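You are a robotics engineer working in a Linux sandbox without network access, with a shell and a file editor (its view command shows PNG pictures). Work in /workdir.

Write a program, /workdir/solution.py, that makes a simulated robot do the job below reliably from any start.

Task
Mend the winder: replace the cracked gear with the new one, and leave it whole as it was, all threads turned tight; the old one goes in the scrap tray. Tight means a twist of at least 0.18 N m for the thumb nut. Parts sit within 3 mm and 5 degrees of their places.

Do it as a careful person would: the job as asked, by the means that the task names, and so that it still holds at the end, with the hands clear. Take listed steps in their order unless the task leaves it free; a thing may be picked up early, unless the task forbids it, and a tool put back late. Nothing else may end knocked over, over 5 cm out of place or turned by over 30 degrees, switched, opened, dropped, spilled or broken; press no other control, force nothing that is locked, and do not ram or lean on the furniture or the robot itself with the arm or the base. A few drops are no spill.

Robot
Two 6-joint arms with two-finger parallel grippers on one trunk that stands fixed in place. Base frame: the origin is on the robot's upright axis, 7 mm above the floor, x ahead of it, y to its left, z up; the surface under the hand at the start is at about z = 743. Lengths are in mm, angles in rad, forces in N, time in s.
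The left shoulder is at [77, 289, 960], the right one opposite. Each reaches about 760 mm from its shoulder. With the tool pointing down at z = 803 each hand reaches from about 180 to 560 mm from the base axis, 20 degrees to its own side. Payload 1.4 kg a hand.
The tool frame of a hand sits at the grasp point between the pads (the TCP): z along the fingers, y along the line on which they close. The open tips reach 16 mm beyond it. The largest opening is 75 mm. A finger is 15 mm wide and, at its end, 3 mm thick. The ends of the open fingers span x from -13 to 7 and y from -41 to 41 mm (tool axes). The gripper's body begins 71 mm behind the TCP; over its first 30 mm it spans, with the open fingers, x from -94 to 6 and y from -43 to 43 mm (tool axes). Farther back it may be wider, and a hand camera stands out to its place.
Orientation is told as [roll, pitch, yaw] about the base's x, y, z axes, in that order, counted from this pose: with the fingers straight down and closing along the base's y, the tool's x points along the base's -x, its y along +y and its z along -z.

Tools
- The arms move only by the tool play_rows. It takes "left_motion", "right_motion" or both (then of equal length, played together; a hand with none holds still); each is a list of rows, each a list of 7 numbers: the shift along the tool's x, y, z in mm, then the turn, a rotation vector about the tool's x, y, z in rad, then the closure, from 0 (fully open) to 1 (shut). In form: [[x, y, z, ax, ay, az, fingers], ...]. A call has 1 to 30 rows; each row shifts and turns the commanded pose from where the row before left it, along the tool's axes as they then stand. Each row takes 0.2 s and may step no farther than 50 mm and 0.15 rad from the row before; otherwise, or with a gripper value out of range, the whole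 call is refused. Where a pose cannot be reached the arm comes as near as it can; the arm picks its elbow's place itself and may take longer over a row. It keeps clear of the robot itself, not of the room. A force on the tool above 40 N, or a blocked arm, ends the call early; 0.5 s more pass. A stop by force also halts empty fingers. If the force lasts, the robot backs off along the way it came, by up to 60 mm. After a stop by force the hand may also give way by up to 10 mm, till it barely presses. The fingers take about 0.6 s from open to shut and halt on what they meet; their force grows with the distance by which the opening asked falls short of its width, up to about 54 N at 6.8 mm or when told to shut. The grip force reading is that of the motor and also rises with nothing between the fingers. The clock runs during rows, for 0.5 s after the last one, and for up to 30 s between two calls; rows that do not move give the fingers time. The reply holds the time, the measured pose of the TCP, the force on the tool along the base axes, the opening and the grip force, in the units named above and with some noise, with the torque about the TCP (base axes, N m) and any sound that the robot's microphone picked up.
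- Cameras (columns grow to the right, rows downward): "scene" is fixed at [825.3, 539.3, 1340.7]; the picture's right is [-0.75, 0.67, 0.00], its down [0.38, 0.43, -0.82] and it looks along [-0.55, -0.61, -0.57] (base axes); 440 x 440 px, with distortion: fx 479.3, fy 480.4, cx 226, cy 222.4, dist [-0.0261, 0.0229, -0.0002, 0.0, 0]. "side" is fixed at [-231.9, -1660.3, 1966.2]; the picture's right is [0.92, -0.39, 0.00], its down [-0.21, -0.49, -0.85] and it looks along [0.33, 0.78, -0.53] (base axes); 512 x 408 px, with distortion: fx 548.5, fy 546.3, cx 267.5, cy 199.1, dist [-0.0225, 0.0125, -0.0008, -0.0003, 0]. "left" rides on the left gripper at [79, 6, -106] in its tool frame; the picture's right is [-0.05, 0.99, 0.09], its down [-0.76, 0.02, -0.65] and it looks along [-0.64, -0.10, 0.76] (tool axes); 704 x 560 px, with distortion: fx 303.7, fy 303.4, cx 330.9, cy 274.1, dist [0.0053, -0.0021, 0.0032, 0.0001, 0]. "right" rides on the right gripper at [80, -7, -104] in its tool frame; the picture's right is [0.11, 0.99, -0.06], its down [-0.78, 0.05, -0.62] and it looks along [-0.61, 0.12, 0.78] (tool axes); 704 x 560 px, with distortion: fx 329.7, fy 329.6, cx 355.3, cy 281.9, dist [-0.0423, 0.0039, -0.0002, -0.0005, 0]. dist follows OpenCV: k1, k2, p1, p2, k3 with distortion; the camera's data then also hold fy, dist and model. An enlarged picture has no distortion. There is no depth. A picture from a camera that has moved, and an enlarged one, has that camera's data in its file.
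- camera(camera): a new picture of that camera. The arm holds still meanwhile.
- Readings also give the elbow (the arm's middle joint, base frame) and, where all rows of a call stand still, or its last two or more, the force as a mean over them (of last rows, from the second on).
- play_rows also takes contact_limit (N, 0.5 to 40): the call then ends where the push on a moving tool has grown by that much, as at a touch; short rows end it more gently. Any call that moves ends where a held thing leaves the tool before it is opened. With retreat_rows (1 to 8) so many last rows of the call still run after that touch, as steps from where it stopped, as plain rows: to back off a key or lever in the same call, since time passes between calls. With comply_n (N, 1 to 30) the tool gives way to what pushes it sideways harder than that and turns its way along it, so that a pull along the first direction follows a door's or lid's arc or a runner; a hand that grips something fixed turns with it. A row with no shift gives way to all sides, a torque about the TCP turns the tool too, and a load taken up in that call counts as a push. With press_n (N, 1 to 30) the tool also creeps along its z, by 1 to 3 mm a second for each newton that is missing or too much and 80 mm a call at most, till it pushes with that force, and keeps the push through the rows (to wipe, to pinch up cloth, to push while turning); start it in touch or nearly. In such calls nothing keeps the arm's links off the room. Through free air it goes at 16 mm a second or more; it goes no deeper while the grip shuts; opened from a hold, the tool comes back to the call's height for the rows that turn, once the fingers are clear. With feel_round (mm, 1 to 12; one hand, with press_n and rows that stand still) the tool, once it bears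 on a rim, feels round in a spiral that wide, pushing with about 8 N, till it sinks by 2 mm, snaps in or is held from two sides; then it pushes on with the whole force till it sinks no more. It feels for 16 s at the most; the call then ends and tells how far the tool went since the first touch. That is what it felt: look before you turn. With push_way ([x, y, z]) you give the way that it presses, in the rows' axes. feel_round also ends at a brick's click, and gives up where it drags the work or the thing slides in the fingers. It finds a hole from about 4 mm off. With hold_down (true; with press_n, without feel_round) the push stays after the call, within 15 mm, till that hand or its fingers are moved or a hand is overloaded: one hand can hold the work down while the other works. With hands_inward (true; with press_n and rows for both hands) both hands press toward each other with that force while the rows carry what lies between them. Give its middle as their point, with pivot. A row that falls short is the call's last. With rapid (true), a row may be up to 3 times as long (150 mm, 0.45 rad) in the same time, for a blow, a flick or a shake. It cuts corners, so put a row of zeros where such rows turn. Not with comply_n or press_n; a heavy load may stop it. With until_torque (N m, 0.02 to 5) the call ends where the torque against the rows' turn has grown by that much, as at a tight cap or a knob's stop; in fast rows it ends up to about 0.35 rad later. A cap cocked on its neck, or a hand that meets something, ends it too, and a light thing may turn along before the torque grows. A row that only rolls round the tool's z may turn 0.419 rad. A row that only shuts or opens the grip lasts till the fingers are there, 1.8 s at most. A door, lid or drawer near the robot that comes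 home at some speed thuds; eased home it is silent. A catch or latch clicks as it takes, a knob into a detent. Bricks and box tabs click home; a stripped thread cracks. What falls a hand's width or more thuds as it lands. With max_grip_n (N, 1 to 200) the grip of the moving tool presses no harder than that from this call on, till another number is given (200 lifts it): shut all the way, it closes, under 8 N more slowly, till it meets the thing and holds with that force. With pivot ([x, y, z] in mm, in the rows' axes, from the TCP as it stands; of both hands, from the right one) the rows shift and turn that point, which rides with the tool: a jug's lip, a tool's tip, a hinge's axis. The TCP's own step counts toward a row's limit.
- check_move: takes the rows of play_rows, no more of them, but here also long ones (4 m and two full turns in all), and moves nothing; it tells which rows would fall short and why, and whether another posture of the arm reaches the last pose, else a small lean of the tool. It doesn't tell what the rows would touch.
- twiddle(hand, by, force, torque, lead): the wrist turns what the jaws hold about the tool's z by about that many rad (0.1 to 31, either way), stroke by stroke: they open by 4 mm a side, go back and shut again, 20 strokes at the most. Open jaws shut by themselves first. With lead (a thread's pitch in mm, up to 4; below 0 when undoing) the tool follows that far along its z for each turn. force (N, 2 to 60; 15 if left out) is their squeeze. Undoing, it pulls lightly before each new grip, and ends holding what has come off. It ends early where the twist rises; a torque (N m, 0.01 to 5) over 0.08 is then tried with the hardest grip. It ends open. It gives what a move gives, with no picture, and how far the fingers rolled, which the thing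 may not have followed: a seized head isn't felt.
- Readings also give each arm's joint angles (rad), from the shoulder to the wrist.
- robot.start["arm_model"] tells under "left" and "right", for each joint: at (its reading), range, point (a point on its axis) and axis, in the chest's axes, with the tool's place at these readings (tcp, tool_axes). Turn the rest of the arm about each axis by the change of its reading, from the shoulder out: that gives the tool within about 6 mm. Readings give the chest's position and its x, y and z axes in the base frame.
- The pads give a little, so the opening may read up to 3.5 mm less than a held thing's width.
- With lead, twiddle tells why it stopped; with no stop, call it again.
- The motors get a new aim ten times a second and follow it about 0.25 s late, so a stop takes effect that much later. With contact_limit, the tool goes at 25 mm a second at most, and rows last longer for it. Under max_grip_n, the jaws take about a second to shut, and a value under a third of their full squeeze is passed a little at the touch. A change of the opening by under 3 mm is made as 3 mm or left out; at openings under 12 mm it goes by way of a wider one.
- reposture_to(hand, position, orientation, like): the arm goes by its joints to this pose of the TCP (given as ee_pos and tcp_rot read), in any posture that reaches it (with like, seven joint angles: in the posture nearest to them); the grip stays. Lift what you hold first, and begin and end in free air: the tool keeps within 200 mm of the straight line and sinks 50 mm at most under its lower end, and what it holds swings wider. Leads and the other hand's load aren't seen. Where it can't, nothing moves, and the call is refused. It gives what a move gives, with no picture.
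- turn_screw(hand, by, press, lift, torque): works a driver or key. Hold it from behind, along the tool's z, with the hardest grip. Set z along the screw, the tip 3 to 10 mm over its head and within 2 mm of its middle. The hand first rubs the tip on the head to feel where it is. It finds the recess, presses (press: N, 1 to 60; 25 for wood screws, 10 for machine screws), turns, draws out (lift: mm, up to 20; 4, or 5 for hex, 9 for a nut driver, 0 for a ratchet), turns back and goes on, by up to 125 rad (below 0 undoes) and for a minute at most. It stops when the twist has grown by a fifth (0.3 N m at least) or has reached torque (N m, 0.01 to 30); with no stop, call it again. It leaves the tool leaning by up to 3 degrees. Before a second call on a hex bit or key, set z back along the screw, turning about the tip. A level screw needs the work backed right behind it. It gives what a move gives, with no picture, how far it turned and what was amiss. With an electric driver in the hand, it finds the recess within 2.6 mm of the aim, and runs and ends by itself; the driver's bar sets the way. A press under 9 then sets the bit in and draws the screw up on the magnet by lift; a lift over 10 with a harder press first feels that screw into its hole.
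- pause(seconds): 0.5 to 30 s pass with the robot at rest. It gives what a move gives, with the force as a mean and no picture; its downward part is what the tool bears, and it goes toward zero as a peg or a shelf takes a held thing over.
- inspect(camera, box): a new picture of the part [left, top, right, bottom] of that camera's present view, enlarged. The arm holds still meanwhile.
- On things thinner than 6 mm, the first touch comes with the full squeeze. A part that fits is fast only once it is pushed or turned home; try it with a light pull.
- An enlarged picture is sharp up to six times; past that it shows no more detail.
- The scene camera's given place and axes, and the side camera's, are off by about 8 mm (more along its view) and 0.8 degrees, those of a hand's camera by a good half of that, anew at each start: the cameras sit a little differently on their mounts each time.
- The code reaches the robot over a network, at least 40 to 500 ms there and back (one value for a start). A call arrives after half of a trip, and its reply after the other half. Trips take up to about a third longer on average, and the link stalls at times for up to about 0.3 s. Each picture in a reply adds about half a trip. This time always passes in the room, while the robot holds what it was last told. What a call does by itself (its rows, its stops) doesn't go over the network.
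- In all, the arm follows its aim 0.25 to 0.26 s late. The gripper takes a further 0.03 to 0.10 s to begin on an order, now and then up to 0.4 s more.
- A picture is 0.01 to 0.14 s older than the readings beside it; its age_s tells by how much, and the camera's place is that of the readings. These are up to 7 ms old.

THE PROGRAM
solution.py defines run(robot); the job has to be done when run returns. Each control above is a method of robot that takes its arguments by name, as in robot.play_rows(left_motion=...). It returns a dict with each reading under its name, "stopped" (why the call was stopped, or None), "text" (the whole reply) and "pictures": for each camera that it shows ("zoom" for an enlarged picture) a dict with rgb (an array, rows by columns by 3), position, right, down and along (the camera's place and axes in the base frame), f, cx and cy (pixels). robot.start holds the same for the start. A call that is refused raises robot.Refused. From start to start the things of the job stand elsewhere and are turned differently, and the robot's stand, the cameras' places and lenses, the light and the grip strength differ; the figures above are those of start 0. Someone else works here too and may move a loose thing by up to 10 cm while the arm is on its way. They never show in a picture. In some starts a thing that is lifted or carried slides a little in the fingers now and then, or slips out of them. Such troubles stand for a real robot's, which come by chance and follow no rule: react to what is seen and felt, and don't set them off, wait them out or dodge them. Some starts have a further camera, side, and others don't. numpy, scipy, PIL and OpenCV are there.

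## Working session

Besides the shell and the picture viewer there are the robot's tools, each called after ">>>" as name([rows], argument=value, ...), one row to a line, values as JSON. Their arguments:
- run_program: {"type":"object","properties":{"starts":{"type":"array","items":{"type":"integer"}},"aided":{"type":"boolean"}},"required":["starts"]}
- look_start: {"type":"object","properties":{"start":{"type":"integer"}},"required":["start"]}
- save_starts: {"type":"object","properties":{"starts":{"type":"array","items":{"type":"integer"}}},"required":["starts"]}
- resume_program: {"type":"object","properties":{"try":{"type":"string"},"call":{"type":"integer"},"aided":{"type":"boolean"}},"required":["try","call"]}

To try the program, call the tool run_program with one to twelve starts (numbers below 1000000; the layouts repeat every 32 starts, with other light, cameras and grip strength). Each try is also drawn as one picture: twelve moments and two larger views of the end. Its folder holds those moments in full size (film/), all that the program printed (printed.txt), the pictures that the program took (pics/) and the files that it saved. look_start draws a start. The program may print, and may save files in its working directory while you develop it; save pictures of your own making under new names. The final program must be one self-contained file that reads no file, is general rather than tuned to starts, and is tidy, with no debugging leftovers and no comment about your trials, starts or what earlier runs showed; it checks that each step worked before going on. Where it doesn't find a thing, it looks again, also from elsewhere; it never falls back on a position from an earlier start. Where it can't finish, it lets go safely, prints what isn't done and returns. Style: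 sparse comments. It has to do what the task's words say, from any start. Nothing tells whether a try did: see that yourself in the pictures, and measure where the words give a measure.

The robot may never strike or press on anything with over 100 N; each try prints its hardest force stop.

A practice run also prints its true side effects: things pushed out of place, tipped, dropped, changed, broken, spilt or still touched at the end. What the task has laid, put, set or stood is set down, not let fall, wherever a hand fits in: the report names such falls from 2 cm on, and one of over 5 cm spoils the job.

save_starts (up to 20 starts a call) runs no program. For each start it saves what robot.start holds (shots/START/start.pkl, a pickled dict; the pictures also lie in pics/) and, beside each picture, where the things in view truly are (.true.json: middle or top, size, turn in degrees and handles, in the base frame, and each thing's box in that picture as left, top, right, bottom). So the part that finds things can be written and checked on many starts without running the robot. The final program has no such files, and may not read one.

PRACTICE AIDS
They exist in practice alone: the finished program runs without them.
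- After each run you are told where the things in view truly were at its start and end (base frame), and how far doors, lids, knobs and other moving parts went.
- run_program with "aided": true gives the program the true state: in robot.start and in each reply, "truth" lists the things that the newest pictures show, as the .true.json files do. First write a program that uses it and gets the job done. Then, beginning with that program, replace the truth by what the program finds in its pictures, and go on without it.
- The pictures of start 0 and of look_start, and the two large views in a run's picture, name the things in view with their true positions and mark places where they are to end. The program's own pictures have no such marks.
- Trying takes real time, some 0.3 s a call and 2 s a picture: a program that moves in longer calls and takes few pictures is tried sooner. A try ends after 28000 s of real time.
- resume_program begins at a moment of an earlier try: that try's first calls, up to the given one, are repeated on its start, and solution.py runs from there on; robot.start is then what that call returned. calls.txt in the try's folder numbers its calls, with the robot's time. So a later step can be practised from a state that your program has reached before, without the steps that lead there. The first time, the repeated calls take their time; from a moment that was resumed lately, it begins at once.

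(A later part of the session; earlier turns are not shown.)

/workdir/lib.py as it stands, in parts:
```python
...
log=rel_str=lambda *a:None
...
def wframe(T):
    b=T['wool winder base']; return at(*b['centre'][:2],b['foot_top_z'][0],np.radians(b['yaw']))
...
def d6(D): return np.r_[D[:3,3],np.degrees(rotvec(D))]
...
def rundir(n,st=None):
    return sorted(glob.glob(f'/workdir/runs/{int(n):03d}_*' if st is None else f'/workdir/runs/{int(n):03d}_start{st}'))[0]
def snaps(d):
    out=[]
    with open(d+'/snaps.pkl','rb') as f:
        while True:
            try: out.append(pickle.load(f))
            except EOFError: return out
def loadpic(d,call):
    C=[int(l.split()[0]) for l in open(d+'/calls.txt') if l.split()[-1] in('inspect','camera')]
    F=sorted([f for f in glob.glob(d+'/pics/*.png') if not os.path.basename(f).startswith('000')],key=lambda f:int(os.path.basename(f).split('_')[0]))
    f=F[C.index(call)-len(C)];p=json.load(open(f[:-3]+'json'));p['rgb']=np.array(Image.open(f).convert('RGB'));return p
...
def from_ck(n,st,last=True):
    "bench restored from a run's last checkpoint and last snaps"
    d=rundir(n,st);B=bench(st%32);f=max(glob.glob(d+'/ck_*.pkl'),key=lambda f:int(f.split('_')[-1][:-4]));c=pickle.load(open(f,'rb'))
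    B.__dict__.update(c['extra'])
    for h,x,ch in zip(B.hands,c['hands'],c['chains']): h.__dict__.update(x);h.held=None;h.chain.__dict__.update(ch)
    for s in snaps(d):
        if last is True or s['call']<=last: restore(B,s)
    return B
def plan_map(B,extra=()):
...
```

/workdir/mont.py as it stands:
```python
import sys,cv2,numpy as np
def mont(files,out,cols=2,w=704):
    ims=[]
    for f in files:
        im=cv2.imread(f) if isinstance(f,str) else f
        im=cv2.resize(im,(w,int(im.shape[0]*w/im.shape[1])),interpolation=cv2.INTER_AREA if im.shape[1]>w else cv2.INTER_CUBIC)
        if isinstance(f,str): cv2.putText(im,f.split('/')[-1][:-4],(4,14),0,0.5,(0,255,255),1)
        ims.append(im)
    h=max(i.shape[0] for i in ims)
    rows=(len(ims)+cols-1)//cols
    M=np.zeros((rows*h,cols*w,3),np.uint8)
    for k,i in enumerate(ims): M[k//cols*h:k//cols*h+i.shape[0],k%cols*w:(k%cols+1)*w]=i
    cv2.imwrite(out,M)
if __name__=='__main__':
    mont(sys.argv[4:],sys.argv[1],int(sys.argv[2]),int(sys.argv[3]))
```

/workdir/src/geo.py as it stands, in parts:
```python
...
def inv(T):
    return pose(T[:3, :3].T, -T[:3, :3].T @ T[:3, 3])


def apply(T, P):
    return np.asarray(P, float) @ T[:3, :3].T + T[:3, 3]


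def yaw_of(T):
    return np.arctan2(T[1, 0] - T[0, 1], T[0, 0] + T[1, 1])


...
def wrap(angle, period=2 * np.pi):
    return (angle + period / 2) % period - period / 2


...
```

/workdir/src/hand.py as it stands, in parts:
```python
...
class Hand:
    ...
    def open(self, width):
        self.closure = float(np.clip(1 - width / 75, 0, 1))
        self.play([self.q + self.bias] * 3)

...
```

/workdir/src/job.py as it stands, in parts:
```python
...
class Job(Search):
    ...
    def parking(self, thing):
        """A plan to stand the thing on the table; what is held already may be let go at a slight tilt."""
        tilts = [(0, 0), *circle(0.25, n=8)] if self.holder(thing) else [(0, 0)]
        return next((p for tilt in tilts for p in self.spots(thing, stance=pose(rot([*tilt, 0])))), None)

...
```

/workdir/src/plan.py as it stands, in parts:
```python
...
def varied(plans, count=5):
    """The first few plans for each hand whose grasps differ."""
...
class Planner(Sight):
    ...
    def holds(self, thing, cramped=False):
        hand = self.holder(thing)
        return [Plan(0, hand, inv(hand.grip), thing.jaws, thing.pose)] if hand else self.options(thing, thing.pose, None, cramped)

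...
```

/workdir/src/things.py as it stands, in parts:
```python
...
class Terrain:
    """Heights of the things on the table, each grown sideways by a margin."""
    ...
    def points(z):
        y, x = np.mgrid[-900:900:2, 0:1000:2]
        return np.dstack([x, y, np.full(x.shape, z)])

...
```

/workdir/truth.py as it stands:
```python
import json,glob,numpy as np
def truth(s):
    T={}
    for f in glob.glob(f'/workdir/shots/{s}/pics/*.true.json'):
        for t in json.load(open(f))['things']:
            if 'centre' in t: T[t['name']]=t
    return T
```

```bash
cd /workdir && cat lg.sh sum.sh show.py && cat src/view.py
```

```text
#!/bin/bash
# lg.sh run start from to [pattern]
grep -v LEARN /workdir/runs/$(printf %03d $1)_start$2/log.txt | awk -F'[][]' -v a=$3 -v b=$4 '$2>=a && $2<=b' | grep -E "${5:-.}" | sed -E 's/W [0-9.]+ \[[^]]*\] //; s/(M [0-9.]+) \[[^]]*\]/\1/; s/^(.*line up \[[^]]*\]).*/\1/' | cut -c1-170
#!/bin/bash
# sum.sh run : one short report per start
for d in /workdir/runs/$(printf %03d $1)_*; do echo "== $(basename $d): $(grep CHECKPOINT $d/log.txt | tail -1 | cut -c1-80)"; grep -E "MISHAP|ALL DONE|upright" $d/log.txt | cut -c1-120 | head -${2:-8}; grep FAILED $d/log.txt | tail -c 130; done
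# show.py run[:start] cols width [raw] calls...  -> /tmp/m.png
from lib import *
a=sys.argv[1:];d=rundir(*a[0].split(':'));raw='raw' in a;calls=[int(x) for x in a[3:] if x!='raw'];B=bench()
C=[int(l.split()[0]) for l in open(d+'/calls.txt') if l.split()[-1] in('inspect','camera')]
S={s['call']:s for s in snaps(d)} if not raw or not calls else {}
def plain(c):
    im=loadpic(d,c)['rgb'][...,::-1].copy();cv2.putText(im,str(c),(5,20),0,.7,(0,255,255),2);return im
mont([plain(c) if raw or c not in S else overlay(d,S[c],B) for c in calls or S if c in C],'/tmp/m.png',int(a[1]),int(a[2]))


class View:
    """One picture, free of distortion. Poses given to it are in the camera's frame."""

    def __init__(self, pic):
        rgb = np.ascontiguousarray(pic["rgb"], dtype=np.uint8)
        self.f, self.c = float(pic["f"]), np.array([pic["cx"], pic["cy"]], float)
        if pic.get("dist") is not None:
            K = np.array([[self.f, 0, self.c[0]], [0, pic["fy"], self.c[1]], [0, 0, 1]])
            plain = K.copy()
            plain[1, 1] = self.f
            maps = cv2.initUndistortRectifyMap(K, np.array(pic["dist"], float), None, plain, rgb.shape[1::-1], cv2.CV_32F)
            rgb = cv2.remap(rgb, *maps, cv2.INTER_LINEAR, borderMode=cv2.BORDER_REPLICATE)
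        self.size = np.array(rgb.shape[1::-1])
        self.smooth = cv2.GaussianBlur(rgb.astype(np.float32), (0, 0), 0.9)
        axes = np.array([pic["right"], pic["down"], pic["along"]], float).T
        self.pose = pose(rot(rotvec(axes)), pic["position"])
        self.maps, self.free = {}, np.ones(rgb.shape[:2], np.float32)

    def warmth(self):
        """The same view with wood bright and all that is grey or white dark, whatever the shading."""
        twin, (red, _, blue) = copy(self), np.moveaxis(self.smooth, 2, 0)
        twin.smooth, twin.maps = np.dstack([80 + 300 * (red - blue) / (red + blue + 20)] * 3), {}
        return twin

    def project(self, P):
        return self.f * P[..., :2] / np.maximum(P[..., 2:], 1.0) + self.c

    def colours(self, uv):
        uv = np.asarray(uv, np.float32)
        return cv2.remap(self.smooth, uv[..., 0], uv[..., 1], cv2.INTER_LINEAR, borderMode=cv2.BORDER_REPLICATE)

    def blank(self, items):
        """Leaves what these shapes cover out of all searches."""
        free = np.ones_like(self.free)
        for P in [apply(T, solid.edges[:, 0]) for shape, T in items for solid in shape if len(solid.faces)]:
            if P[:, 2].min() > 10:
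                cv2.fillConvexPoly(free, cv2.convexHull(self.project(P).astype(np.int32)), 0)
        self.maps, self.free = {}, self.free * cv2.erode(free, np.ones((9, 9)))

    def outline(self, shape, T, others=(), count=500, border=3):
        """Points on the visible edges of a shape: place, direction, outward side and contrast's sign."""
        eye = inv(T)[:3, 3]
        drawn = [s for s in shape if s.drawn]
        E = np.concatenate([s.edges for s in drawn])
        facing = np.einsum("ijk,ik->ij", E[:, 2:], eye - E[:, 0]) > 0
        rim = facing[:, 0] != facing[:, 1]
        tone = np.concatenate([np.full(len(s.edges), s.tone) for s in drawn]) * rim
        sharp = np.concatenate([s.sharp for s in drawn])
        ends = apply(T, E[:, :2])
        index = np.flatnonzero((rim | sharp & facing.any(1)) & (ends[..., 2].min(1) > 15))
        if not len(index):
            return np.zeros((0, 12))
        uv = self.project(ends[index])
        length = np.minimum(np.linalg.norm(uv[:, 1] - uv[:, 0], axis=1), 4000)
        total = np.cumsum(length)
        s = np.arange(1.0, total[-1], max(2.0, total[-1] / (12 * count)))
        k = np.searchsorted(total, s)
        part, k = 1 - (total[k] - s) / length[k], index[k]
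        P = E[k, 0] + part[:, None] * (E[k, 1] - E[k, 0])
        rows = np.c_[P, unit(E[k, 1] - E[k, 0]), unit(E[k, 2] + E[k, 3]), tone[k], k, part]
        uv = self.project(apply(T, P))
        rows = rows[np.all((uv > border) & (uv < self.size - 1 - border), 1)]
        rows = rows[np.unique(np.linspace(0, len(rows) - 1, min(len(rows), 2 * count)).astype(int))]
        for solids, S in [*others, (shape, T)]:
            D = inv(S) @ T
            origin, Q = apply(D, eye), apply(D, rows[:, :3])
            seen = np.ones(len(rows), bool)
            for solid in solids:
                seen[seen] = ~solid.hides(origin, Q[seen])
            rows = rows[seen]
        return rows

    def normals(self, rows, T):
        P = apply(T, rows[:, :3])
        uv = self.project(P)
        t = unit(self.project(P + 0.1 * rows[:, 3:6] @ T[:3, :3].T) - uv)
        n = np.c_[-t[:, 1], t[:, 0]]
        out = self.project(P + 0.1 * rows[:, 6:9] @ T[:3, :3].T) - uv
        return uv, n * np.where(np.sum(n * out, 1) < 0, -1, 1)[:, None]

    def crossings(self, uv, n, tone, reach):
        """The strongest picture edges along each normal: offsets in pixels and weights."""
        s = np.arange(-reach - 2, reach + 3)
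        t = np.c_[n[:, 1], -n[:, 0]]
        lines = [self.colours((uv + d * t)[:, None] + s[None, :, None] * n[:, None]) for d in (-2, 0, 2)]
        line = sum(lines) / 3
        slope = (line[:, 2:] - line[:, :-2]) / 2
        g = np.linalg.norm(slope, axis=2)
        askew = np.linalg.norm(lines[2] - lines[0], axis=2)[:, 2:-2] / 4
        a, b, c = g[:, :-2], g[:, 1:-1], g[:, 2:]
        peak = (b >= a) & (b > c) & (b > 1.8 * askew)
        offset = s[2:-2] + 0.5 * (a - c) / np.minimum(a - 2 * b + c, -1e-6) * peak
        faint = 1.5 + 0.02 * line[:, 2:-2].mean(2)
        weight = peak * b ** 2 / (b ** 2 + faint ** 2) * (b > 0.5 * faint)
        weight *= np.where(tone[:, None] * slope[:, 1:-1].sum(2) > 0, 0.2, 1)
        best = np.argsort(-weight, 1)[:, :5]
        return np.take_along_axis(offset, best, 1), np.take_along_axis(weight, best, 1)

    def edge_maps(self, scale):
        """Nearness to picture edges, for twelve directions, at a coarser scale."""
        if scale not in self.maps:
            small = cv2.resize(self.smooth, None, fx=1 / scale, fy=1 / scale, interpolation=cv2.INTER_AREA)
            gx, gy = cv2.Scharr(small, -1, 1, 0) / 32, cv2.Scharr(small, -1, 0, 1) / 32
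            xx, yy, xy = (gx * gx).sum(2), (gy * gy).sum(2), (gx * gy).sum(2)
            angle, g = 0.5 * np.arctan2(2 * xy, xx - yy), np.hypot(xx - yy, 2 * xy)
            strength = g / (g + (2.5 + 0.03 * small.mean(2)) ** 2 + 0.5 * cv2.dilate(g, np.ones((3, 3))))
            strength *= cv2.resize(self.free, g.shape[::-1])
            maps = []
            for k in range(12):
                m = cv2.GaussianBlur(1.5 * strength * np.cos(angle - k * np.pi / 12) ** 12, (0, 0), 0.8)
                maps.append((m - 0.7 * cv2.blur(m, (11, 11))).astype(np.float32))
            self.maps[scale] = np.array(maps)
        return self.maps[scale]

    def slide(self, items, reach, hiders=(), scale=3, count=120):
        """Best match of shapes shifted together by up to reach pixels: its score and the shift in space."""
        found = []
        for shape, T in items:
            rows = self.outline(shape, T, [*hiders, *[o for o in items if o[0] is not shape]], count, -reach // 2)
            found.append(np.column_stack([*self.normals(rows, T), apply(T, rows[:, :3])]))
        found = np.concatenate(found)
        if len(found) < 12:
            return 0.0, np.eye(4)
        maps = self.edge_maps(scale)
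        bins = np.round(np.arctan2(found[:, 3], found[:, 2]) * 12 / np.pi).astype(int) % 12
        r = int(np.ceil(reach / scale))
        votes = np.zeros((2 * r + 1, 2 * r + 1), np.float32)
        for k, (u, v) in zip(bins, np.round((found[:, :2] + 0.5) / scale - 0.5).astype(int) - r):
            patch = maps[k, max(v, 0):max(v + 2 * r + 1, 0), max(u, 0):max(u + 2 * r + 1, 0)]
            votes[max(-v, 0):, max(-u, 0):][:patch.shape[0], :patch.shape[1]] += patch
        votes *= 1 - 0.15 * np.add.outer(*[np.linspace(-1, 1, 2 * r + 1) ** 2] * 2)
        v, u = np.unravel_index(votes.argmax(), votes.shape)
        a = found[:, 4:].mean(0)
        b = np.r_[(self.project(a) + scale * np.array([u - r, v - r]) - self.c) / self.f, 1]
        return float(votes.max() / (len(found) + 20)), pose(p=b * a[2] - a)


class Guess:
    """A shape's pose in the camera's frame, to be refined. Slack is its spread about the prior."""

    def __init__(self, shape, T, slack, prior=None, about=(0, 0, 0)):
        self.shape, self.pose, self.slack = shape, T, np.array(slack, float)
        self.prior = T if prior is None else prior
        self.about = pose(p=about)
        self.score, self.count, self.sides = 0.0, 0, np.zeros((2, 8))

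    def rate(self, hits, uv, normal):
        outward = normal * np.sign(np.sum(normal * (uv - uv.mean(0)), 1, keepdims=True))
        facing = np.maximum(outward @ circle(1, n=8).T, 0) ** 2
        self.score, self.sides = float(hits.mean()), np.array([hits @ facing, facing.sum(0)])

    def weakest(self, unseen):
        """The score of the side that fits worst; a side out of sight counts as given."""
        return float(np.min((self.sides[0] + 3 * unseen * self.score) / (self.sides[1] + 3)))

    def offset(self):
        return gap(self.pose @ self.about, self.prior @ self.about)


def refine(view, guesses, axes, hiders=(), sway=(1e-5,) * 6, pivot=np.zeros(3), reaches=(12, 6, 3), count=200):
    """Fits the guesses to the picture's edges. Slacks count along the given axes; sway is the slack of
    them all together, about the pivot. Returns how they moved together, and how surely."""
    n = 6 * len(guesses)
    turn = np.kron(np.eye(2), axes)
    stiff = block_diag(*[turn @ np.diag(1 / np.square(s)) @ turn.T for s in [*[g.slack for g in guesses], sway]])
    scene = np.eye(4)
    for reach in reaches:
        found = []
        for i, g in enumerate(guesses):
            rows = view.outline(g.shape, g.pose, [*hiders, *[(o.shape, o.pose) for o in guesses if o is not g]], count)
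            g.score, g.count, g.sides = 0.0, len(rows), np.zeros((2, 8))
            if len(rows) > 3:
                uv, normal = view.normals(rows, g.pose)
                found.append((i, g, rows, uv, normal, *view.crossings(uv, normal, rows[:, 9], reach)))
        for width in np.geomspace(reach / 2, reach / 4, 5):
            H = stiff.copy()
            b = -stiff @ np.concatenate([g.offset() for g in guesses] + [gap(scene @ pose(p=pivot), pose(p=pivot))])
            for i, g, rows, uv, normal, offset, weight in found:
                Q = apply(g.pose, rows[:, :3])
                r = offset - np.sum((view.project(Q) - uv) * normal, 1)[:, None]
                w = weight ** 2 * np.exp(-0.5 * (r / width) ** 2)
                w /= (w.sum(1, keepdims=True) + 0.2) * (3 * width) ** 2
                d = view.f / Q[:, 2:] * np.c_[normal, -np.sum(normal * Q[:, :2], 1) / Q[:, 2]]
                J = np.c_[d, np.cross(Q - (g.pose @ g.about)[:3, 3], d), d, np.cross(Q - pivot, d)]
                k = np.r_[6 * i:6 * i + 6, n:n + 6]
                H[np.ix_(k, k)] += J.T @ (J * w.sum(1)[:, None])
                b[k] += J.T @ (w * r).sum(1)
                g.rate((weight * np.exp(-0.5 * (r / 1.3) ** 2)).max(1), uv, normal)
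            step = np.linalg.solve(H, b)
            shift = nudge(np.eye(4), step[n:], pivot)
            scene = shift @ scene
            for g, own in zip(guesses, step[:n].reshape(-1, 6)):
                g.pose, g.prior = shift @ nudge(g.pose, own, (g.pose @ g.about)[:3, 3]), shift @ g.prior
    return scene, np.sqrt(np.diag(turn.T @ np.linalg.inv(H)[n:, n:] @ turn))
```

```bash
cd /workdir && d=$(ls -d runs/034_start19) && grep -nE "CHECKPOINT|MISHAP|FITTED|square|FAILED|push home" $d/log.txt | cut -c1-170 | head -60
```

```text
14:[47] square [0.2 0.32 0.32 0.19 0.24 0.68 0.22]
16:[47] CHECKPOINT find the winder 96 89.2
17:[47] CHECKPOINT fetch the new gear 96 89.2
37:[75] square [0.87 0.87 0.87 0.27 0.08 0. 0.01 0.01 0. 0.01 0.01 0. 0. 0. 0. 0. 0.01 0.01 0.01 0.02 0.12 0.15 0.24 0.85 0.88]
38:[75] CHECKPOINT take off the cone 173 160.0
54:[98] CHECKPOINT take off the crank 237 219.0
165:[220] CHECKPOINT take off the thumb nut 676 536.0
184:[244] CHECKPOINT take off the bridge 729 583.0
209:[280] CHECKPOINT put the cracked gear in the scrap tray 820 675.6
229:[301] square [0.68 0.3 0.21 0.36 0.36 0.28 0.29]
252:[323] push home 0 0 [0.27 0.18 0.04 0.25 -0.03 0.24] [-1.7 -0.4 3.7]
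255:[327] FITTED new gear [0. 0.16 0.25 -0.04 -0.03 0.25]
256:[327] CHECKPOINT fit the new gear 920 753.7
306:[375] push home 0 0 [-1.04 0.95 12.57 0.74 0.31 0.13] [-1.2 -0.6 7.1]
308:[379] push home 2 0.008 [-0.28 -0.25 -0.54 -0.41 0.16 0.09] [-2.8 -0.7 -0.8]
311:[383] FITTED bridge [0.96 -2.03 -1.6 0.12 0.01 -0.04]
312:[383] CHECKPOINT put back the bridge 1057 860.4
439:[534] CHECKPOINT screw on the thumb nut 1620 1276.2
471:[573] push home 0 0 [0.2 0.36 -0.3 -0.07 -0.17 -0.01] [0.7 0.7 2.1]
474:[577] FITTED crank [-0.05 0.25 -0.12 0.12 0.04 -0.04]
475:[577] CHECKPOINT put back the crank 1753 1374.8
552:[651] MISHAP the cone doesn't go on
606:[704] MISHAP the cone doesn't go on
651:[750] MISHAP the cone doesn't go on
687:[789] MISHAP the cone doesn't go on
736:[838] MISHAP the cone doesn't go on
772:[877] MISHAP the cone doesn't go on
820:[923] MISHAP the cone doesn't go on
821:[923] FAILED ^^ File "solution.py", line 1674, in start_on raise Mishap(f"the {thing.name} doesn't go on") <run_path>.Mishap: the cone doesn't go on The above excepti
```

```bash
cd /workdir && cat > /tmp/w.py <<'E'
from lib import *
import sys
n,st=sys.argv[1].split(':')
d=rundir(n,st);last=None
for s in snaps(d):
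    P=s['poses'];T=s['truth']
    if 'winder' not in P or 'wool winder base' not in T: continue
    b=np.degrees(yaw_of(P['winder']));tb=T['wool winder base']['yaw']
    row=[]
    for a,t in (('large gear','large gear'),('new gear','new gear'),('cracked gear','cracked gear'),('crank','crank'),('cone','winding cone')):
        e=np.degrees(wrap(yaw_of(P[a])-np.radians(b))) if a in s['seated'] else np.nan
        tr=np.degrees(wrap(np.radians(T[t]['yaw']-tb))) if t in T and a in s['seated'] else np.nan
        row+=[e,tr]
    row=np.array(row)
    if last is None or np.nanmax(np.abs(np.nan_to_num(row)-np.nan_to_num(last)))>1.5: print(s['call'],s['tag'],row.round(1));last=row
E
./py /tmp/w.py 34:19 | head -50; ./py /tmp/w.py 34:16 | head -30; python3 - <<'E'
import pickle,glob
E
```

```text
8 winder [ 0.1  0.   nan  nan  0.   0.   0.1  0.  -0.1  0. ]
11 winder [ 8.8  0.   nan  nan  0.   0.  -0.   0.  -0.3  0. ]
571 crank [  9.4   9.    2.6 -23.    nan   nan   nan   nan   nan   nan]
580 scrap tray [  9.3   9.    3.  -23.    nan   nan   9.3   9.    nan   nan]
619 cone [  9.    8.    5.5 -21.    nan   nan   8.8   8.    nan   nan]
637 cone [  7.6   7.    8.  -17.    nan   nan   7.7   7.    nan   nan]
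651 cone [  6.7   6.   11.4 -14.    nan   nan   6.9   6.    nan   nan]
666 cone [  5.7   5.   14.1 -12.    nan   nan   6.1   5.    nan   nan]
683 cone [ 3.8  3.  19.8 -6.   nan  nan  4.4  4.   nan  nan]
704 cone [ 2.8  2.  22.3 -4.   nan  nan  3.5  3.   nan  nan]
733 cone [ 2.   1.  24.  -2.   nan  nan  2.8  2.   nan  nan]
750 cone [ 0.9  0.  28.1  2.   nan  nan  1.7  1.   nan  nan]
775 cone [-0.8 -1.  32.3  6.   nan  nan  0.1 -1.   nan  nan]
791 cone [-1.4 -2.  33.9  7.   nan  nan -0.5 -1.   nan  nan]
800 cone [-2.1 -3.  35.3 10.   nan  nan -1.1 -2.   nan  nan]
823 cone [-2.8 -3.  37.3 12.   nan  nan -1.7 -2.   nan  nan]
849 cone [-4.  -4.  40.5 15.   nan  nan -2.9 -4.   nan  nan]
860 cone [-4.9 -5.  42.7 17.   nan  nan -3.8 -4.   nan  nan]
877 cone [-5.9 -6.  45.7 20.   nan  nan -4.8 -5.   nan  nan]
891 cone [-6.4 -7.  45.7 22.   nan  nan -5.4 -6.   nan  nan]
907 cone [-8.  -8.  45.7 27.   nan  nan -6.9 -7.   nan  nan]
923 cone [ -8.1 -13.   45.7  39.    nan   nan -11.1 -12.    nan   nan]
8 winder [-0.   0.   nan  nan  0.   0.  -0.2  0.   0.   0. ]
```

```bash
cd /workdir && ls runs/033_start16 | head -20; cat > /tmp/w2.py <<'E'
from lib import *
for n in (29,31,32,34):
  for d in sorted(glob.glob(f'runs/{n:03d}_*')):
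    if 'ALL DONE' not in open(d+'/log.txt').read(): continue
    S=snaps(d);T=S[-1]['truth'];tb=T['wool winder base']['yaw']
    print(d[5:],[round(float(np.degrees(wrap(np.radians(T[t]['yaw']-tb),p))),1) for t,p in (('large gear',2*np.pi),('crank',2*np.pi),('new gear',np.pi),('winding cone',np.pi))],end=' | ')
  print()
E
./py /tmp/w2.py | head -20
```

```text
calls.txt
film
film.png
pics
printed.txt
solution.py
029_start164 [0.0, 0.0, -1.0, -1.0] | 029_start171 [0.0, 0.0, 0.0, 0.0] | 029_start192 [1.0, 0.0, 1.0, 1.0] | 029_start193 [0.0, 1.0, 3.0, 3.0] | 029_start194 [0.0, -1.0, 0.0, 0.0] | 029_start195 [0.0, 0.0, 3.0, 3.0] | 029_start197 [0.0, 0.0, -1.0, 0.0] | 029_start198 [0.0, 0.0, 2.0, 4.0] | 029_start200 [1.0, 1.0, -4.0, -5.0] | 029_start202 [0.0, 0.0, 0.0, 0.0] | 029_start206 [-2.0, -2.0, 10.0, 11.0] | 
031_start196 [-1.0, -1.0, 2.0, 2.0] | 031_start201 [0.0, 0.0, -2.0, -2.0] | 031_start203 [0.0, 0.0, 2.0, 2.0] | 031_start205 [0.0, 0.0, -1.0, -1.0] | 031_start225 [0.0, 0.0, 1.0, 1.0] | 031_start227 [0.0, 0.0, 2.0, 4.0] | 031_start230 [0.0, 0.0, 2.0, 2.0] | 031_start231 [0.0, 0.0, -2.0, -2.0] | 031_start234 [-3.0, -3.0, 13.0, 13.0] | 031_start235 [0.0, 0.0, 2.0, 2.0] | 
032_start204 [0.0, 0.0, -1.0, -1.0] | 032_start205 [1.0, 1.0, -6.0, -6.0] | 032_start207 [0.0, 1.0, 0.0, 0.0] | 032_start256 [0.0, 0.0, 0.0, 0.0] | 032_start258 [0.0, 0.0, 0.0, 1.0] | 032_start260 [0.0, 0.0, 0.0, 0.0] | 032_start261 [0.0, 0.0, -3.0, -5.0] | 032_start264 [1.0, 1.0, -3.0, -5.0] | 032_start265 [-1.0, -1.0, -2.0, -6.0] | 032_start268 [0.0, 0.0, 0.0, 0.0] | 032_start270 [0.0, 0.0, 0.0, 0.0] | 032_start271 [1.0, 1.0, -1.0, -1.0] | 
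034_start16 [0.0, 0.0, -1.0, -1.0] | 034_start51 [0.0, 0.0, 1.0, 1.0] | 034_start52 [0.0, 0.0, 0.0, 0.0] | 034_start53 [0.0, 1.0, 0.0, 0.0] | 
```

```bash
cd /workdir && grep -nE "CHECKPOINT|MISHAP|FAILED|set down" runs/034_start20/log.txt | cut -c1-150 | head -30; cat > /tmp/w3.py <<'E'
from lib import *
ims=[]
for st,c in ((20,50),(20,10000),(52,50)):
    B=from_ck(34,st,c);ims.append(plan_map(B))
d=rundir(34,20)
C=[int(l.split()[0]) for l in open(d+'/calls.txt') if l.split()[-1]=='camera']
print(C)
ims+= [loadpic(d,c)['rgb'][...,::-1].copy() for c in C[1:6]]
mont(ims,'/tmp/m.png',3,600)
E
./py /tmp/w3.py | head
```

```text
16:[45] CHECKPOINT find the winder 93 86.8
20:[54] MISHAP the new gear isn't seen
48:[89] set down [-1.52 0.33 0.16 0.17 -0.01 0.06]
52:[94] CHECKPOINT fetch the new gear 251 235.0
69:[114] MISHAP the cone slipped from the fingers
87:[146] set down [-1.74 -0.2 1.62 0.23 0.01 -0.14]
107:[175] set down [1.05 1.39 3.49 0.46 0.13 -0.05]
112:[181] CHECKPOINT take off the cone 517 470.9
125:[203] set down [1.11 1.16 1.86 0.26 -0.12 0.21]
129:[208] CHECKPOINT take off the crank 587 535.6
212:[306] set down [0.44 -1.59 0.7 -0.15 0.13 0.09]
216:[311] CHECKPOINT take off the thumb nut 1008 823.9
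230:[332] set down [-1.08 1.42 0.06 0.07 0.32 0.09]
247:[359] set down [-1.13 1.8 0.25 0.05 0.13 0.15]
257:[375] MISHAP the cone isn't seen
277:[409] set down [-1.64 2.06 0.29 -0.06 0.02 0.3 ]
294:[434] set down [-1.51 0.96 0.45 0.14 0.15 0.01]
311:[459] set down [-1.71 0.89 0.15 0.09 0.26 0.31]
316:[465] FAILED Traceback (most recent call last): File "solution.py", line 2059, in run job.persist(*step); job.done = k + 1; checkpoint(job, name) 
[7, 10, 20, 45, 122, 380]
```

View /tmp/m.png

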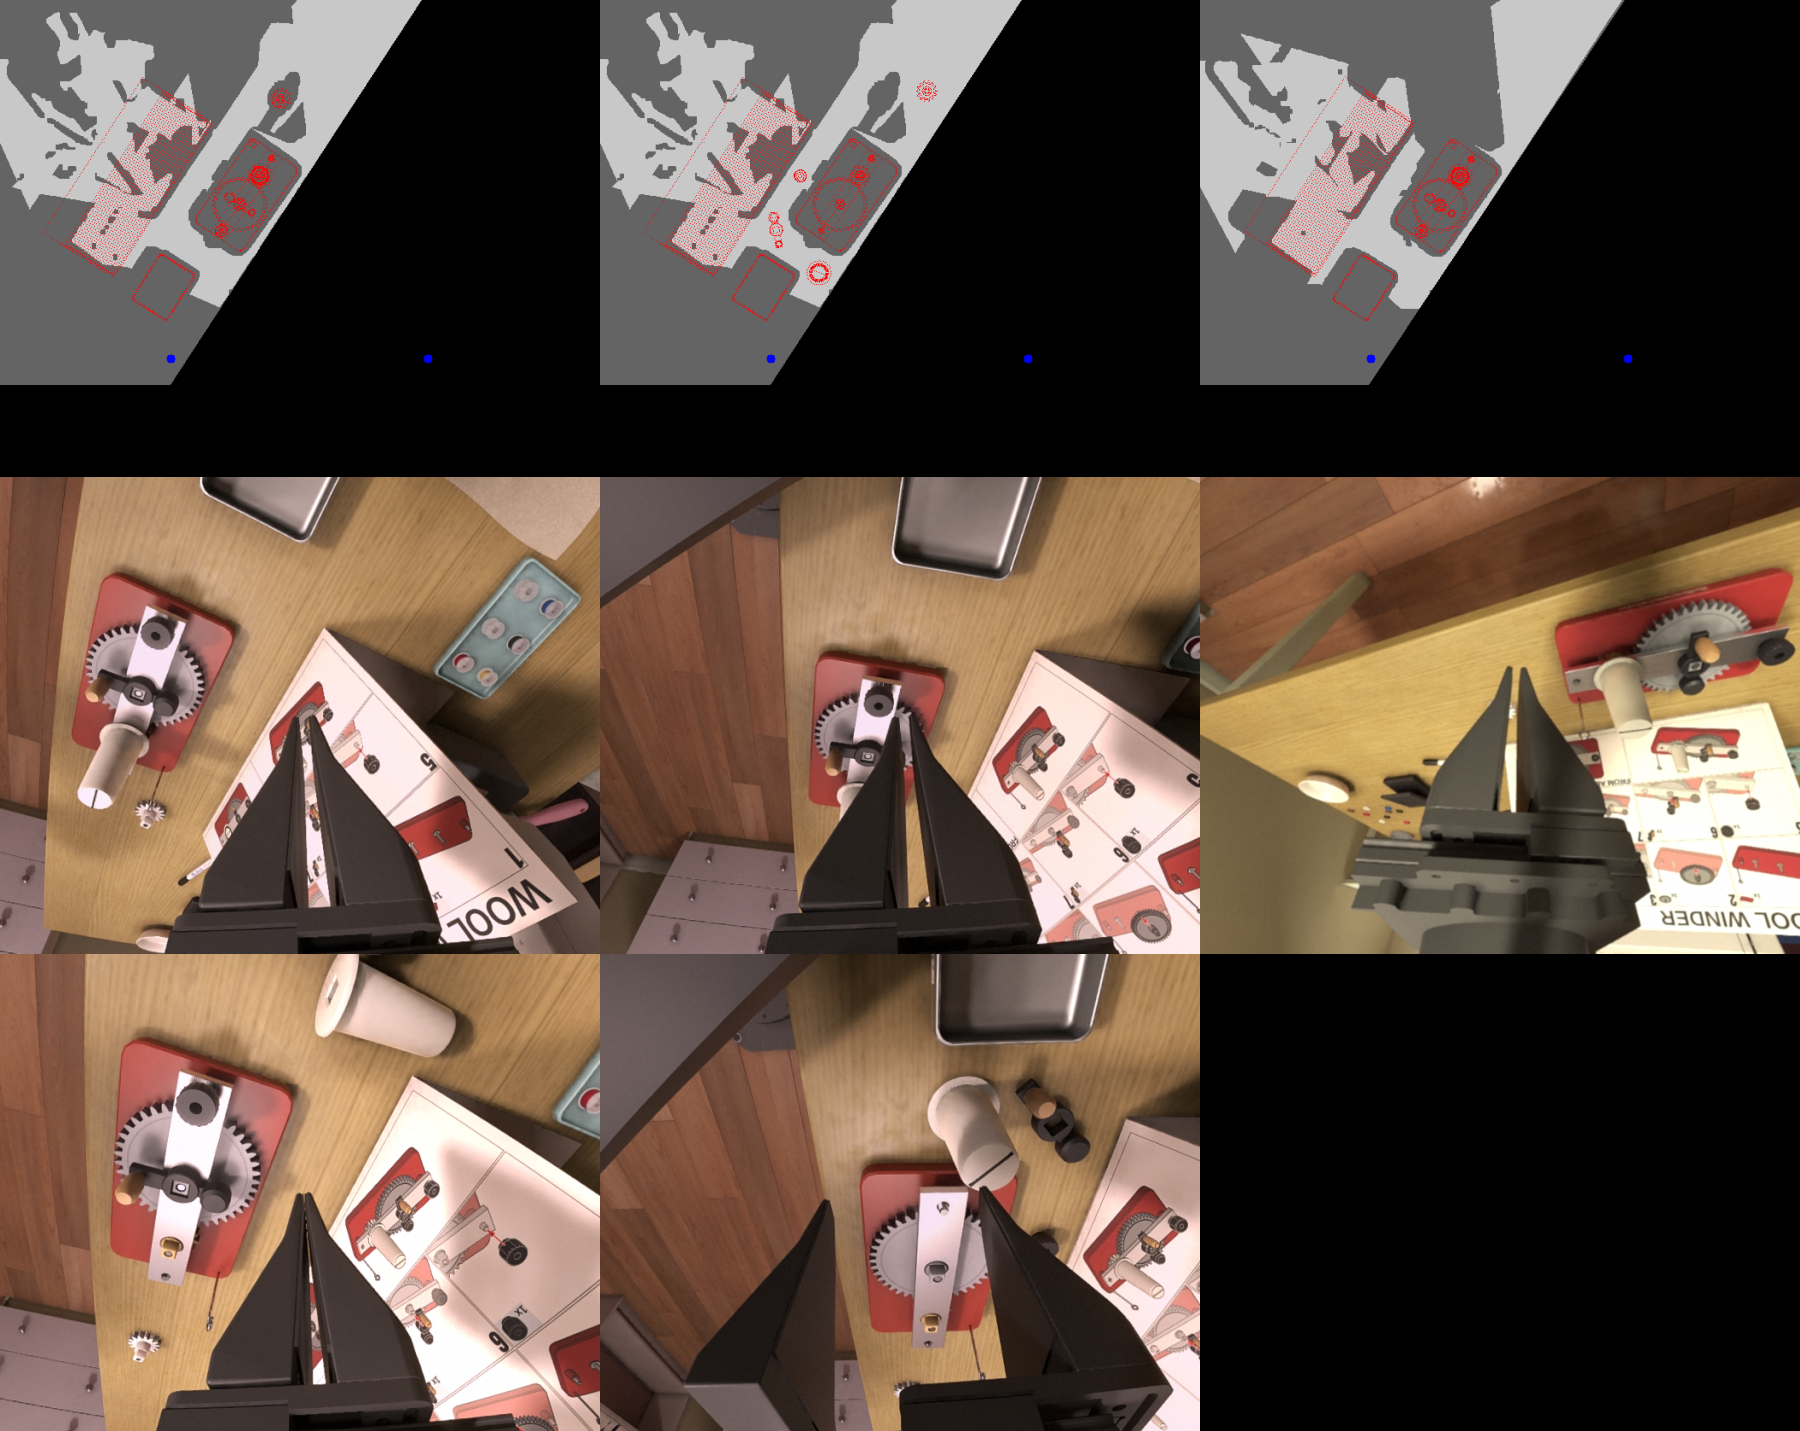

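```bash
cd /workdir && cat > /tmp/w4.py <<'E'
from lib import *
ims=[]
for c in (94,311):
    B=from_ck(34,20,c)
    x,y,_=np.moveaxis(apply(inv(B.base.pose),Terrain.points(B.table)),2,0)
    B.bare|=(x>130)&(x<330)&(y<90)&B.top
    t=time.time();p=B.parking(B.bridge);print(c,p and (p.cost,p.hand.side,d6(inv(B.base.pose)@p.goal)),time.time()-t)
    ims.append(plan_map(B,[apply(p.goal,B.bridge.points)] if p else []))
    if c==94:
        p=B.parking(B.cone);print(p and (p.cost,p.hand.side,d6(inv(B.base.pose)@p.goal)))
    print([(p.hand.side,round(p.cost,1)) for p in varied(B.holds(B.bridge))])
mont(ims,'/tmp/m.png',2,700)
E
./py /tmp/w4.py | head
```

```text
94 (np.float64(7.269250766382393), 'left', array([236.,  20.,   0.,   0.,   0.,  45.])) 2.002176523208618
(np.float64(1.4509672851991597), 'right', array([176. ,   2. ,   0. ,   0. ,   0. ,   7.5]))
[]
311 None 5.78033185005188
[('left', np.float64(0.1)), ('left', np.float64(0.2)), ('left', np.float64(1.1)), ('left', np.float64(1.2)), ('left', np.float64(2.1))]
```

View /tmp/m.png

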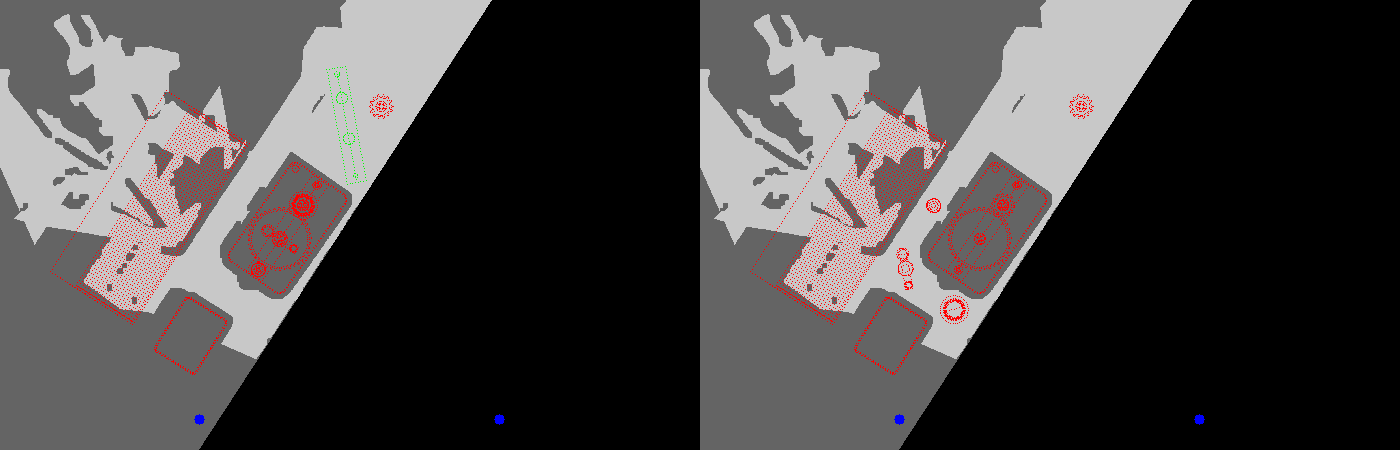

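```bash
cd /workdir && cat exp/mc.py; grep -E "LOOK.*bridge" runs/034_start52/log.txt | sed -E 's/W [0-9.]+ \[[^]]*\] //; s/(M [0-9.]+) \[[^]]*\]/\1/' | cut -c1-150 | head -12
```

```text
# offline Monte Carlo of the planner: mixed layouts, things moved at random.  mc.py x first last [chance]
from lib import *
SCENES=[];FAR=float(os.environ.get("FAR",0))
for d in sorted(glob.glob('/workdir/runs/02[4678]_*'))[::-1]:
    F=sorted(glob.glob(d+'/ck_*.pkl'),key=lambda f:int(f.split('_')[-1][:-4]))
    if len(F)>1 and int(d.split('start')[-1])%32 not in [s for s,_ in SCENES]: SCENES.append((int(d.split('start')[-1])%32,F[:2]))
def warp(m,D):
    M=np.c_[D[:2,:2],(D[:2,:2]@(0,-900)+D[:2,3]+(0,900))/2]
    return cv2.warpAffine(m.astype(np.uint8),M,m.shape[::-1],flags=cv2.INTER_NEAREST,borderMode=cv2.BORDER_REPLICATE)>0
def scene(seed):
    rng=np.random.default_rng(seed)
    while True:
        st,f=SCENES[seed%len(SCENES)];c,c2=(pickle.load(open(x,'rb')) for x in f);B=bench(st)
        for k in('new gear','scrap tray'): c['things'][k]=c2['things'][k]
        W=c['things']['winder'][0];D=nudge(np.eye(4),np.r_[rng.normal(0,(25,45)),0,0,0,rng.normal(0,0.3)],W[:3,3])
        for t in B.things:
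            T=c['things'][t.name][0];t.pose=None if T is None else D@T
        for h,x in zip(B.hands,c['hands']): h.errors=x['errors']
        B.top,B.bare=warp(c['extra']['top'],D),warp(c['extra']['bare'],D)
        if not 355<B.base.pose[0,3]<520 or B.top[450,90]: continue
        if FAR: seed+=1
        far=[np.linalg.norm((t.pose[:3,3]-h.chain.foot)[:2]) for t,h in zip((B.tray,B.new),B.hands)]
        if FAR<max(far) and far[0]<690 and far[1]<660 and abs(yaw_of(B.base.pose)+1.57)<.87 and min(B.tray.pose[0,3],B.new.pose[0,3])>230: return B,rng,st
def shove(B,thing,rng):
    ter=Terrain(B.known(thing),B.table,6)
    for _ in range(100):
        a=rng.uniform(0,7);T=at(*rng.uniform(50,100)*np.array([np.cos(a),np.sin(a)]))@thing.pose
        P=apply(T,thing.points);u,v=Terrain.cells(P).T
        if ter.grid[v,u].max()<B.table+1 and B.top[v,u].all(): thing.pose=T;return True
def simulate(seed,chance):
    B,rng,st=scene(seed);t0=time.time();out=[f'{seed} s{st} '+str([int(np.linalg.norm((t.pose[:3,3]-h.chain.foot)[:2])) for t,h in zip((B.tray,B.new),B.hands)])];left=[3]
    def desc(p): return f"{p.hand.side[0]}{np.degrees(tilt_of(p.grasp@pose(DOWN))):.0f}"
    def pick(thing,plan):
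        if left[0] and B.stands(thing) and rng.random()<chance and shove(B,thing,rng):
            left[0]-=1;out.append('MOVE '+thing.name[:5]);raise Mishap('moved')
        out.append(thing.name[:5]+' '+desc(plan));plan.hand.held=thing;thing.seated=False;plan.hand.grip=inv(plan.grasp)
        if hasattr(plan,'jaws'):
            thing.jaws=plan.jaws
            if plan.jaws!=thing.handles[0].jaws(): out[-1]+=f'*{plan.jaws[0]}'
    def put(hand,goal,seated=False):
        t=hand.held
        if tilt_of(goal)>.1: out.append('TILT');goal=at(*goal[:2,3],B.table,yaw_of(goal))
        t.pose=goal;t.seated=seated;hand.held=None
    def unscrew():
        B.ready_nut() if hasattr(B,'ready_nut') else None
        h,g,lo,hi=B.stroke();out.append(f'stroke {h.side[0]} {hi-lo:.1f}');h.held=B.nut;h.grip=inv(at(yaw=hi)@g);B.nut.seated=False
    def screw_on():
        B.bring(B.nut,B.seats(B.nut),B.start_nut);h,g,lo,hi=B.stroke();out.append(f'stroke {h.side[0]} {hi-lo:.1f}')
    B.pick=pick;B.set_down=B.scrap=put;B.fit=B.start_nut=lambda h,g:put(h,g,True);B.unscrew=unscrew;B.screw_on=screw_on
    B.robot.Refused=ZeroDivisionError
    try:
        for name,*step in B.steps()[1:-2]: B.persist(*step)
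    except Trouble as e: out.append('!!!'+str(e));picture(B,f'/tmp/mc{seed}.png')
    print(' | '.join(out),f't{time.time()-t0:.0f}',flush=True)
    return B
def picture(B,f):
    im=np.dstack([B.bare*120+B.top*60]*3).astype(np.uint8)
    for k,t in enumerate(B.known()):
        u,v=Terrain.cells(apply(t.pose,t.points)).T;im[v,u]=[(0,0,255),(0,255,0),(255,0,0),(0,255,255),(255,0,255),(255,255,0)][k%6]
    for h in B.hands: cv2.circle(im,tuple(int(x) for x in Terrain.cells(h.chain.foot)),5,(255,255,255),-1)
    im=np.ascontiguousarray(im.transpose(1,0,2)[380:20:-1,700:150:-1]);cv2.putText(im,f[5:-4],(5,20),0,.7,(0,255,255),2);cv2.imwrite(f,im)
if len(sys.argv)>3:
    for seed in range(int(sys.argv[2]),int(sys.argv[3])): simulate(seed,float(sys.argv[4]))
[293] LOOK left bridge True M 0.84 [0. 0. 33.] y0.0 t0.0 TRUE [0 0 33] y0 t0
[296] LOOK left bridge True M 0.81 [0. 0. 33.] y0.0 t0.0 TRUE [0 0 33] y0 t0
[299] LOOK left bridge True M 0.82 [0. 0. 33.] y0.0 t0.0 TRUE [0 0 33] y0 t0
[302] LOOK left bridge True M 0.73 [-1.8 -0.4 67. ] y0.2 t0.5 TRUE [-2 -2 66] y0 t1
[304] LOOK left bridge True M 0.78 [-101. 113.6 40.3] y7.7 t0.6 TRUE [-101 114 40] y8 t0
[307] LOOK left bridge True M 0.83 [-100.8 110.4 -0.4] y7.6 t0.1 TRUE [-100 110 0] y7 t1
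[311] LOOK left bridge True M 0.85 [-101. 111.1 -1.4] y7.6 t0.2 TRUE [-100 110 0] y7 t0
[320] LOOK left bridge True M 0.90 [-101.5 110.6 -1.9] y7.5 t0.0 TRUE [-100 110 0] y7 t0
[357] LOOK left bridge True M 0.90 [-100.2 112.1 -4.6] y7.7 t0.3 TRUE [-100 110 0] y7 t0
[386] LOOK left bridge True M 0.89 [-100.3 112.4 -4.8] y7.7 t0.3 TRUE [-100 110 0] y7 t0
[439] LOOK left bridge True M 0.91 [-100.6 112.4 -3.1] y7.7 t0.3 TRUE [-102 110 0] y8 t0
[448] LOOK left bridge True M 0.76 [-101.1 111.3 -1.1] y7.7 t0.4 TRUE [-102 110 0] y8 t0
```

```bash
cd /workdir && cat > /tmp/w5.py <<'E'
from lib import *
for st in range(22):
    T=truth(st);W=wframe(T)
    f=lambda n:apply(inv(W),T[n]['centre'])[:2].round().astype(int) if n in T else None
    print(st,W[:2,3].round(),round(np.degrees(yaw_of(W))),'tray',f('scrap tray'),'gear',f('new gear'),'leaf',f('leaflet'))
E
./py /tmp/w5.py | head -30
```

```text
0 [425. -14.] -75 tray [-270   90] gear [222  39] leaf [ 11 239]
1 [ 452. -223.] -68 tray [-339  -20] gear [165  36] leaf [-75 203]
2 [426.  -4.] -84 tray [-278   69] gear [212  23] leaf [ 55 225]
3 [509. -54.] -72 tray [-262   70] gear [265  23] leaf None
4 [446. -27.] -45 tray [-227   43] gear [294  47] leaf [ 68 216]
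5 [505. -28.] -104 tray [-330  -60] gear [236  70] leaf [-25 213]
6 [471.  57.] -42 tray [-219   18] gear [210 -26] leaf [ 59 204]
7 [440. -82.] -39 tray [-274   83] gear [239  12] leaf [ 96 212]
8 [461.   3.] -99 tray [-275    6] gear [268  36] leaf [ 22 232]
9 [465.   7.] -97 tray [-227   36] gear [255  52] leaf [ 56 222]
10 [389. -90.] -70 tray [-251  -23] gear [249  83] leaf [  9 217]
11 [442.  30.] -88 tray [-259   80] gear [258  92] leaf None
12 [366.   5.] -46 tray [-214   51] gear [251 104] leaf [ 30 249]
13 [ 383. -115.] -73 tray [-252  -36] gear [222  62] leaf [-34 218]
14 [427. -61.] -92 tray [-287    4] gear [202  74] leaf [-28 234]
15 [426. -92.] -79 tray [-300  149] gear [188  82] leaf [ -2 237]
16 [467. -44.] -51 tray [-301    7] gear [264  77] leaf [ 26 247]
17 [ 442. -159.] -79 tray [-297    8] gear [194  20] leaf [ 19 191]
18 [484. -30.] -91 tray [-264   63] gear [210  -9] leaf None
19 [ 473. -168.] -54 tray [-305    9] gear [197  31] leaf None
20 [429. 123.] -35 tray [-287   35] gear [231  61] leaf [ 46 248]
21 [437. -20.] -45 tray [-330   90] gear [162  32] leaf [-18 231]
```

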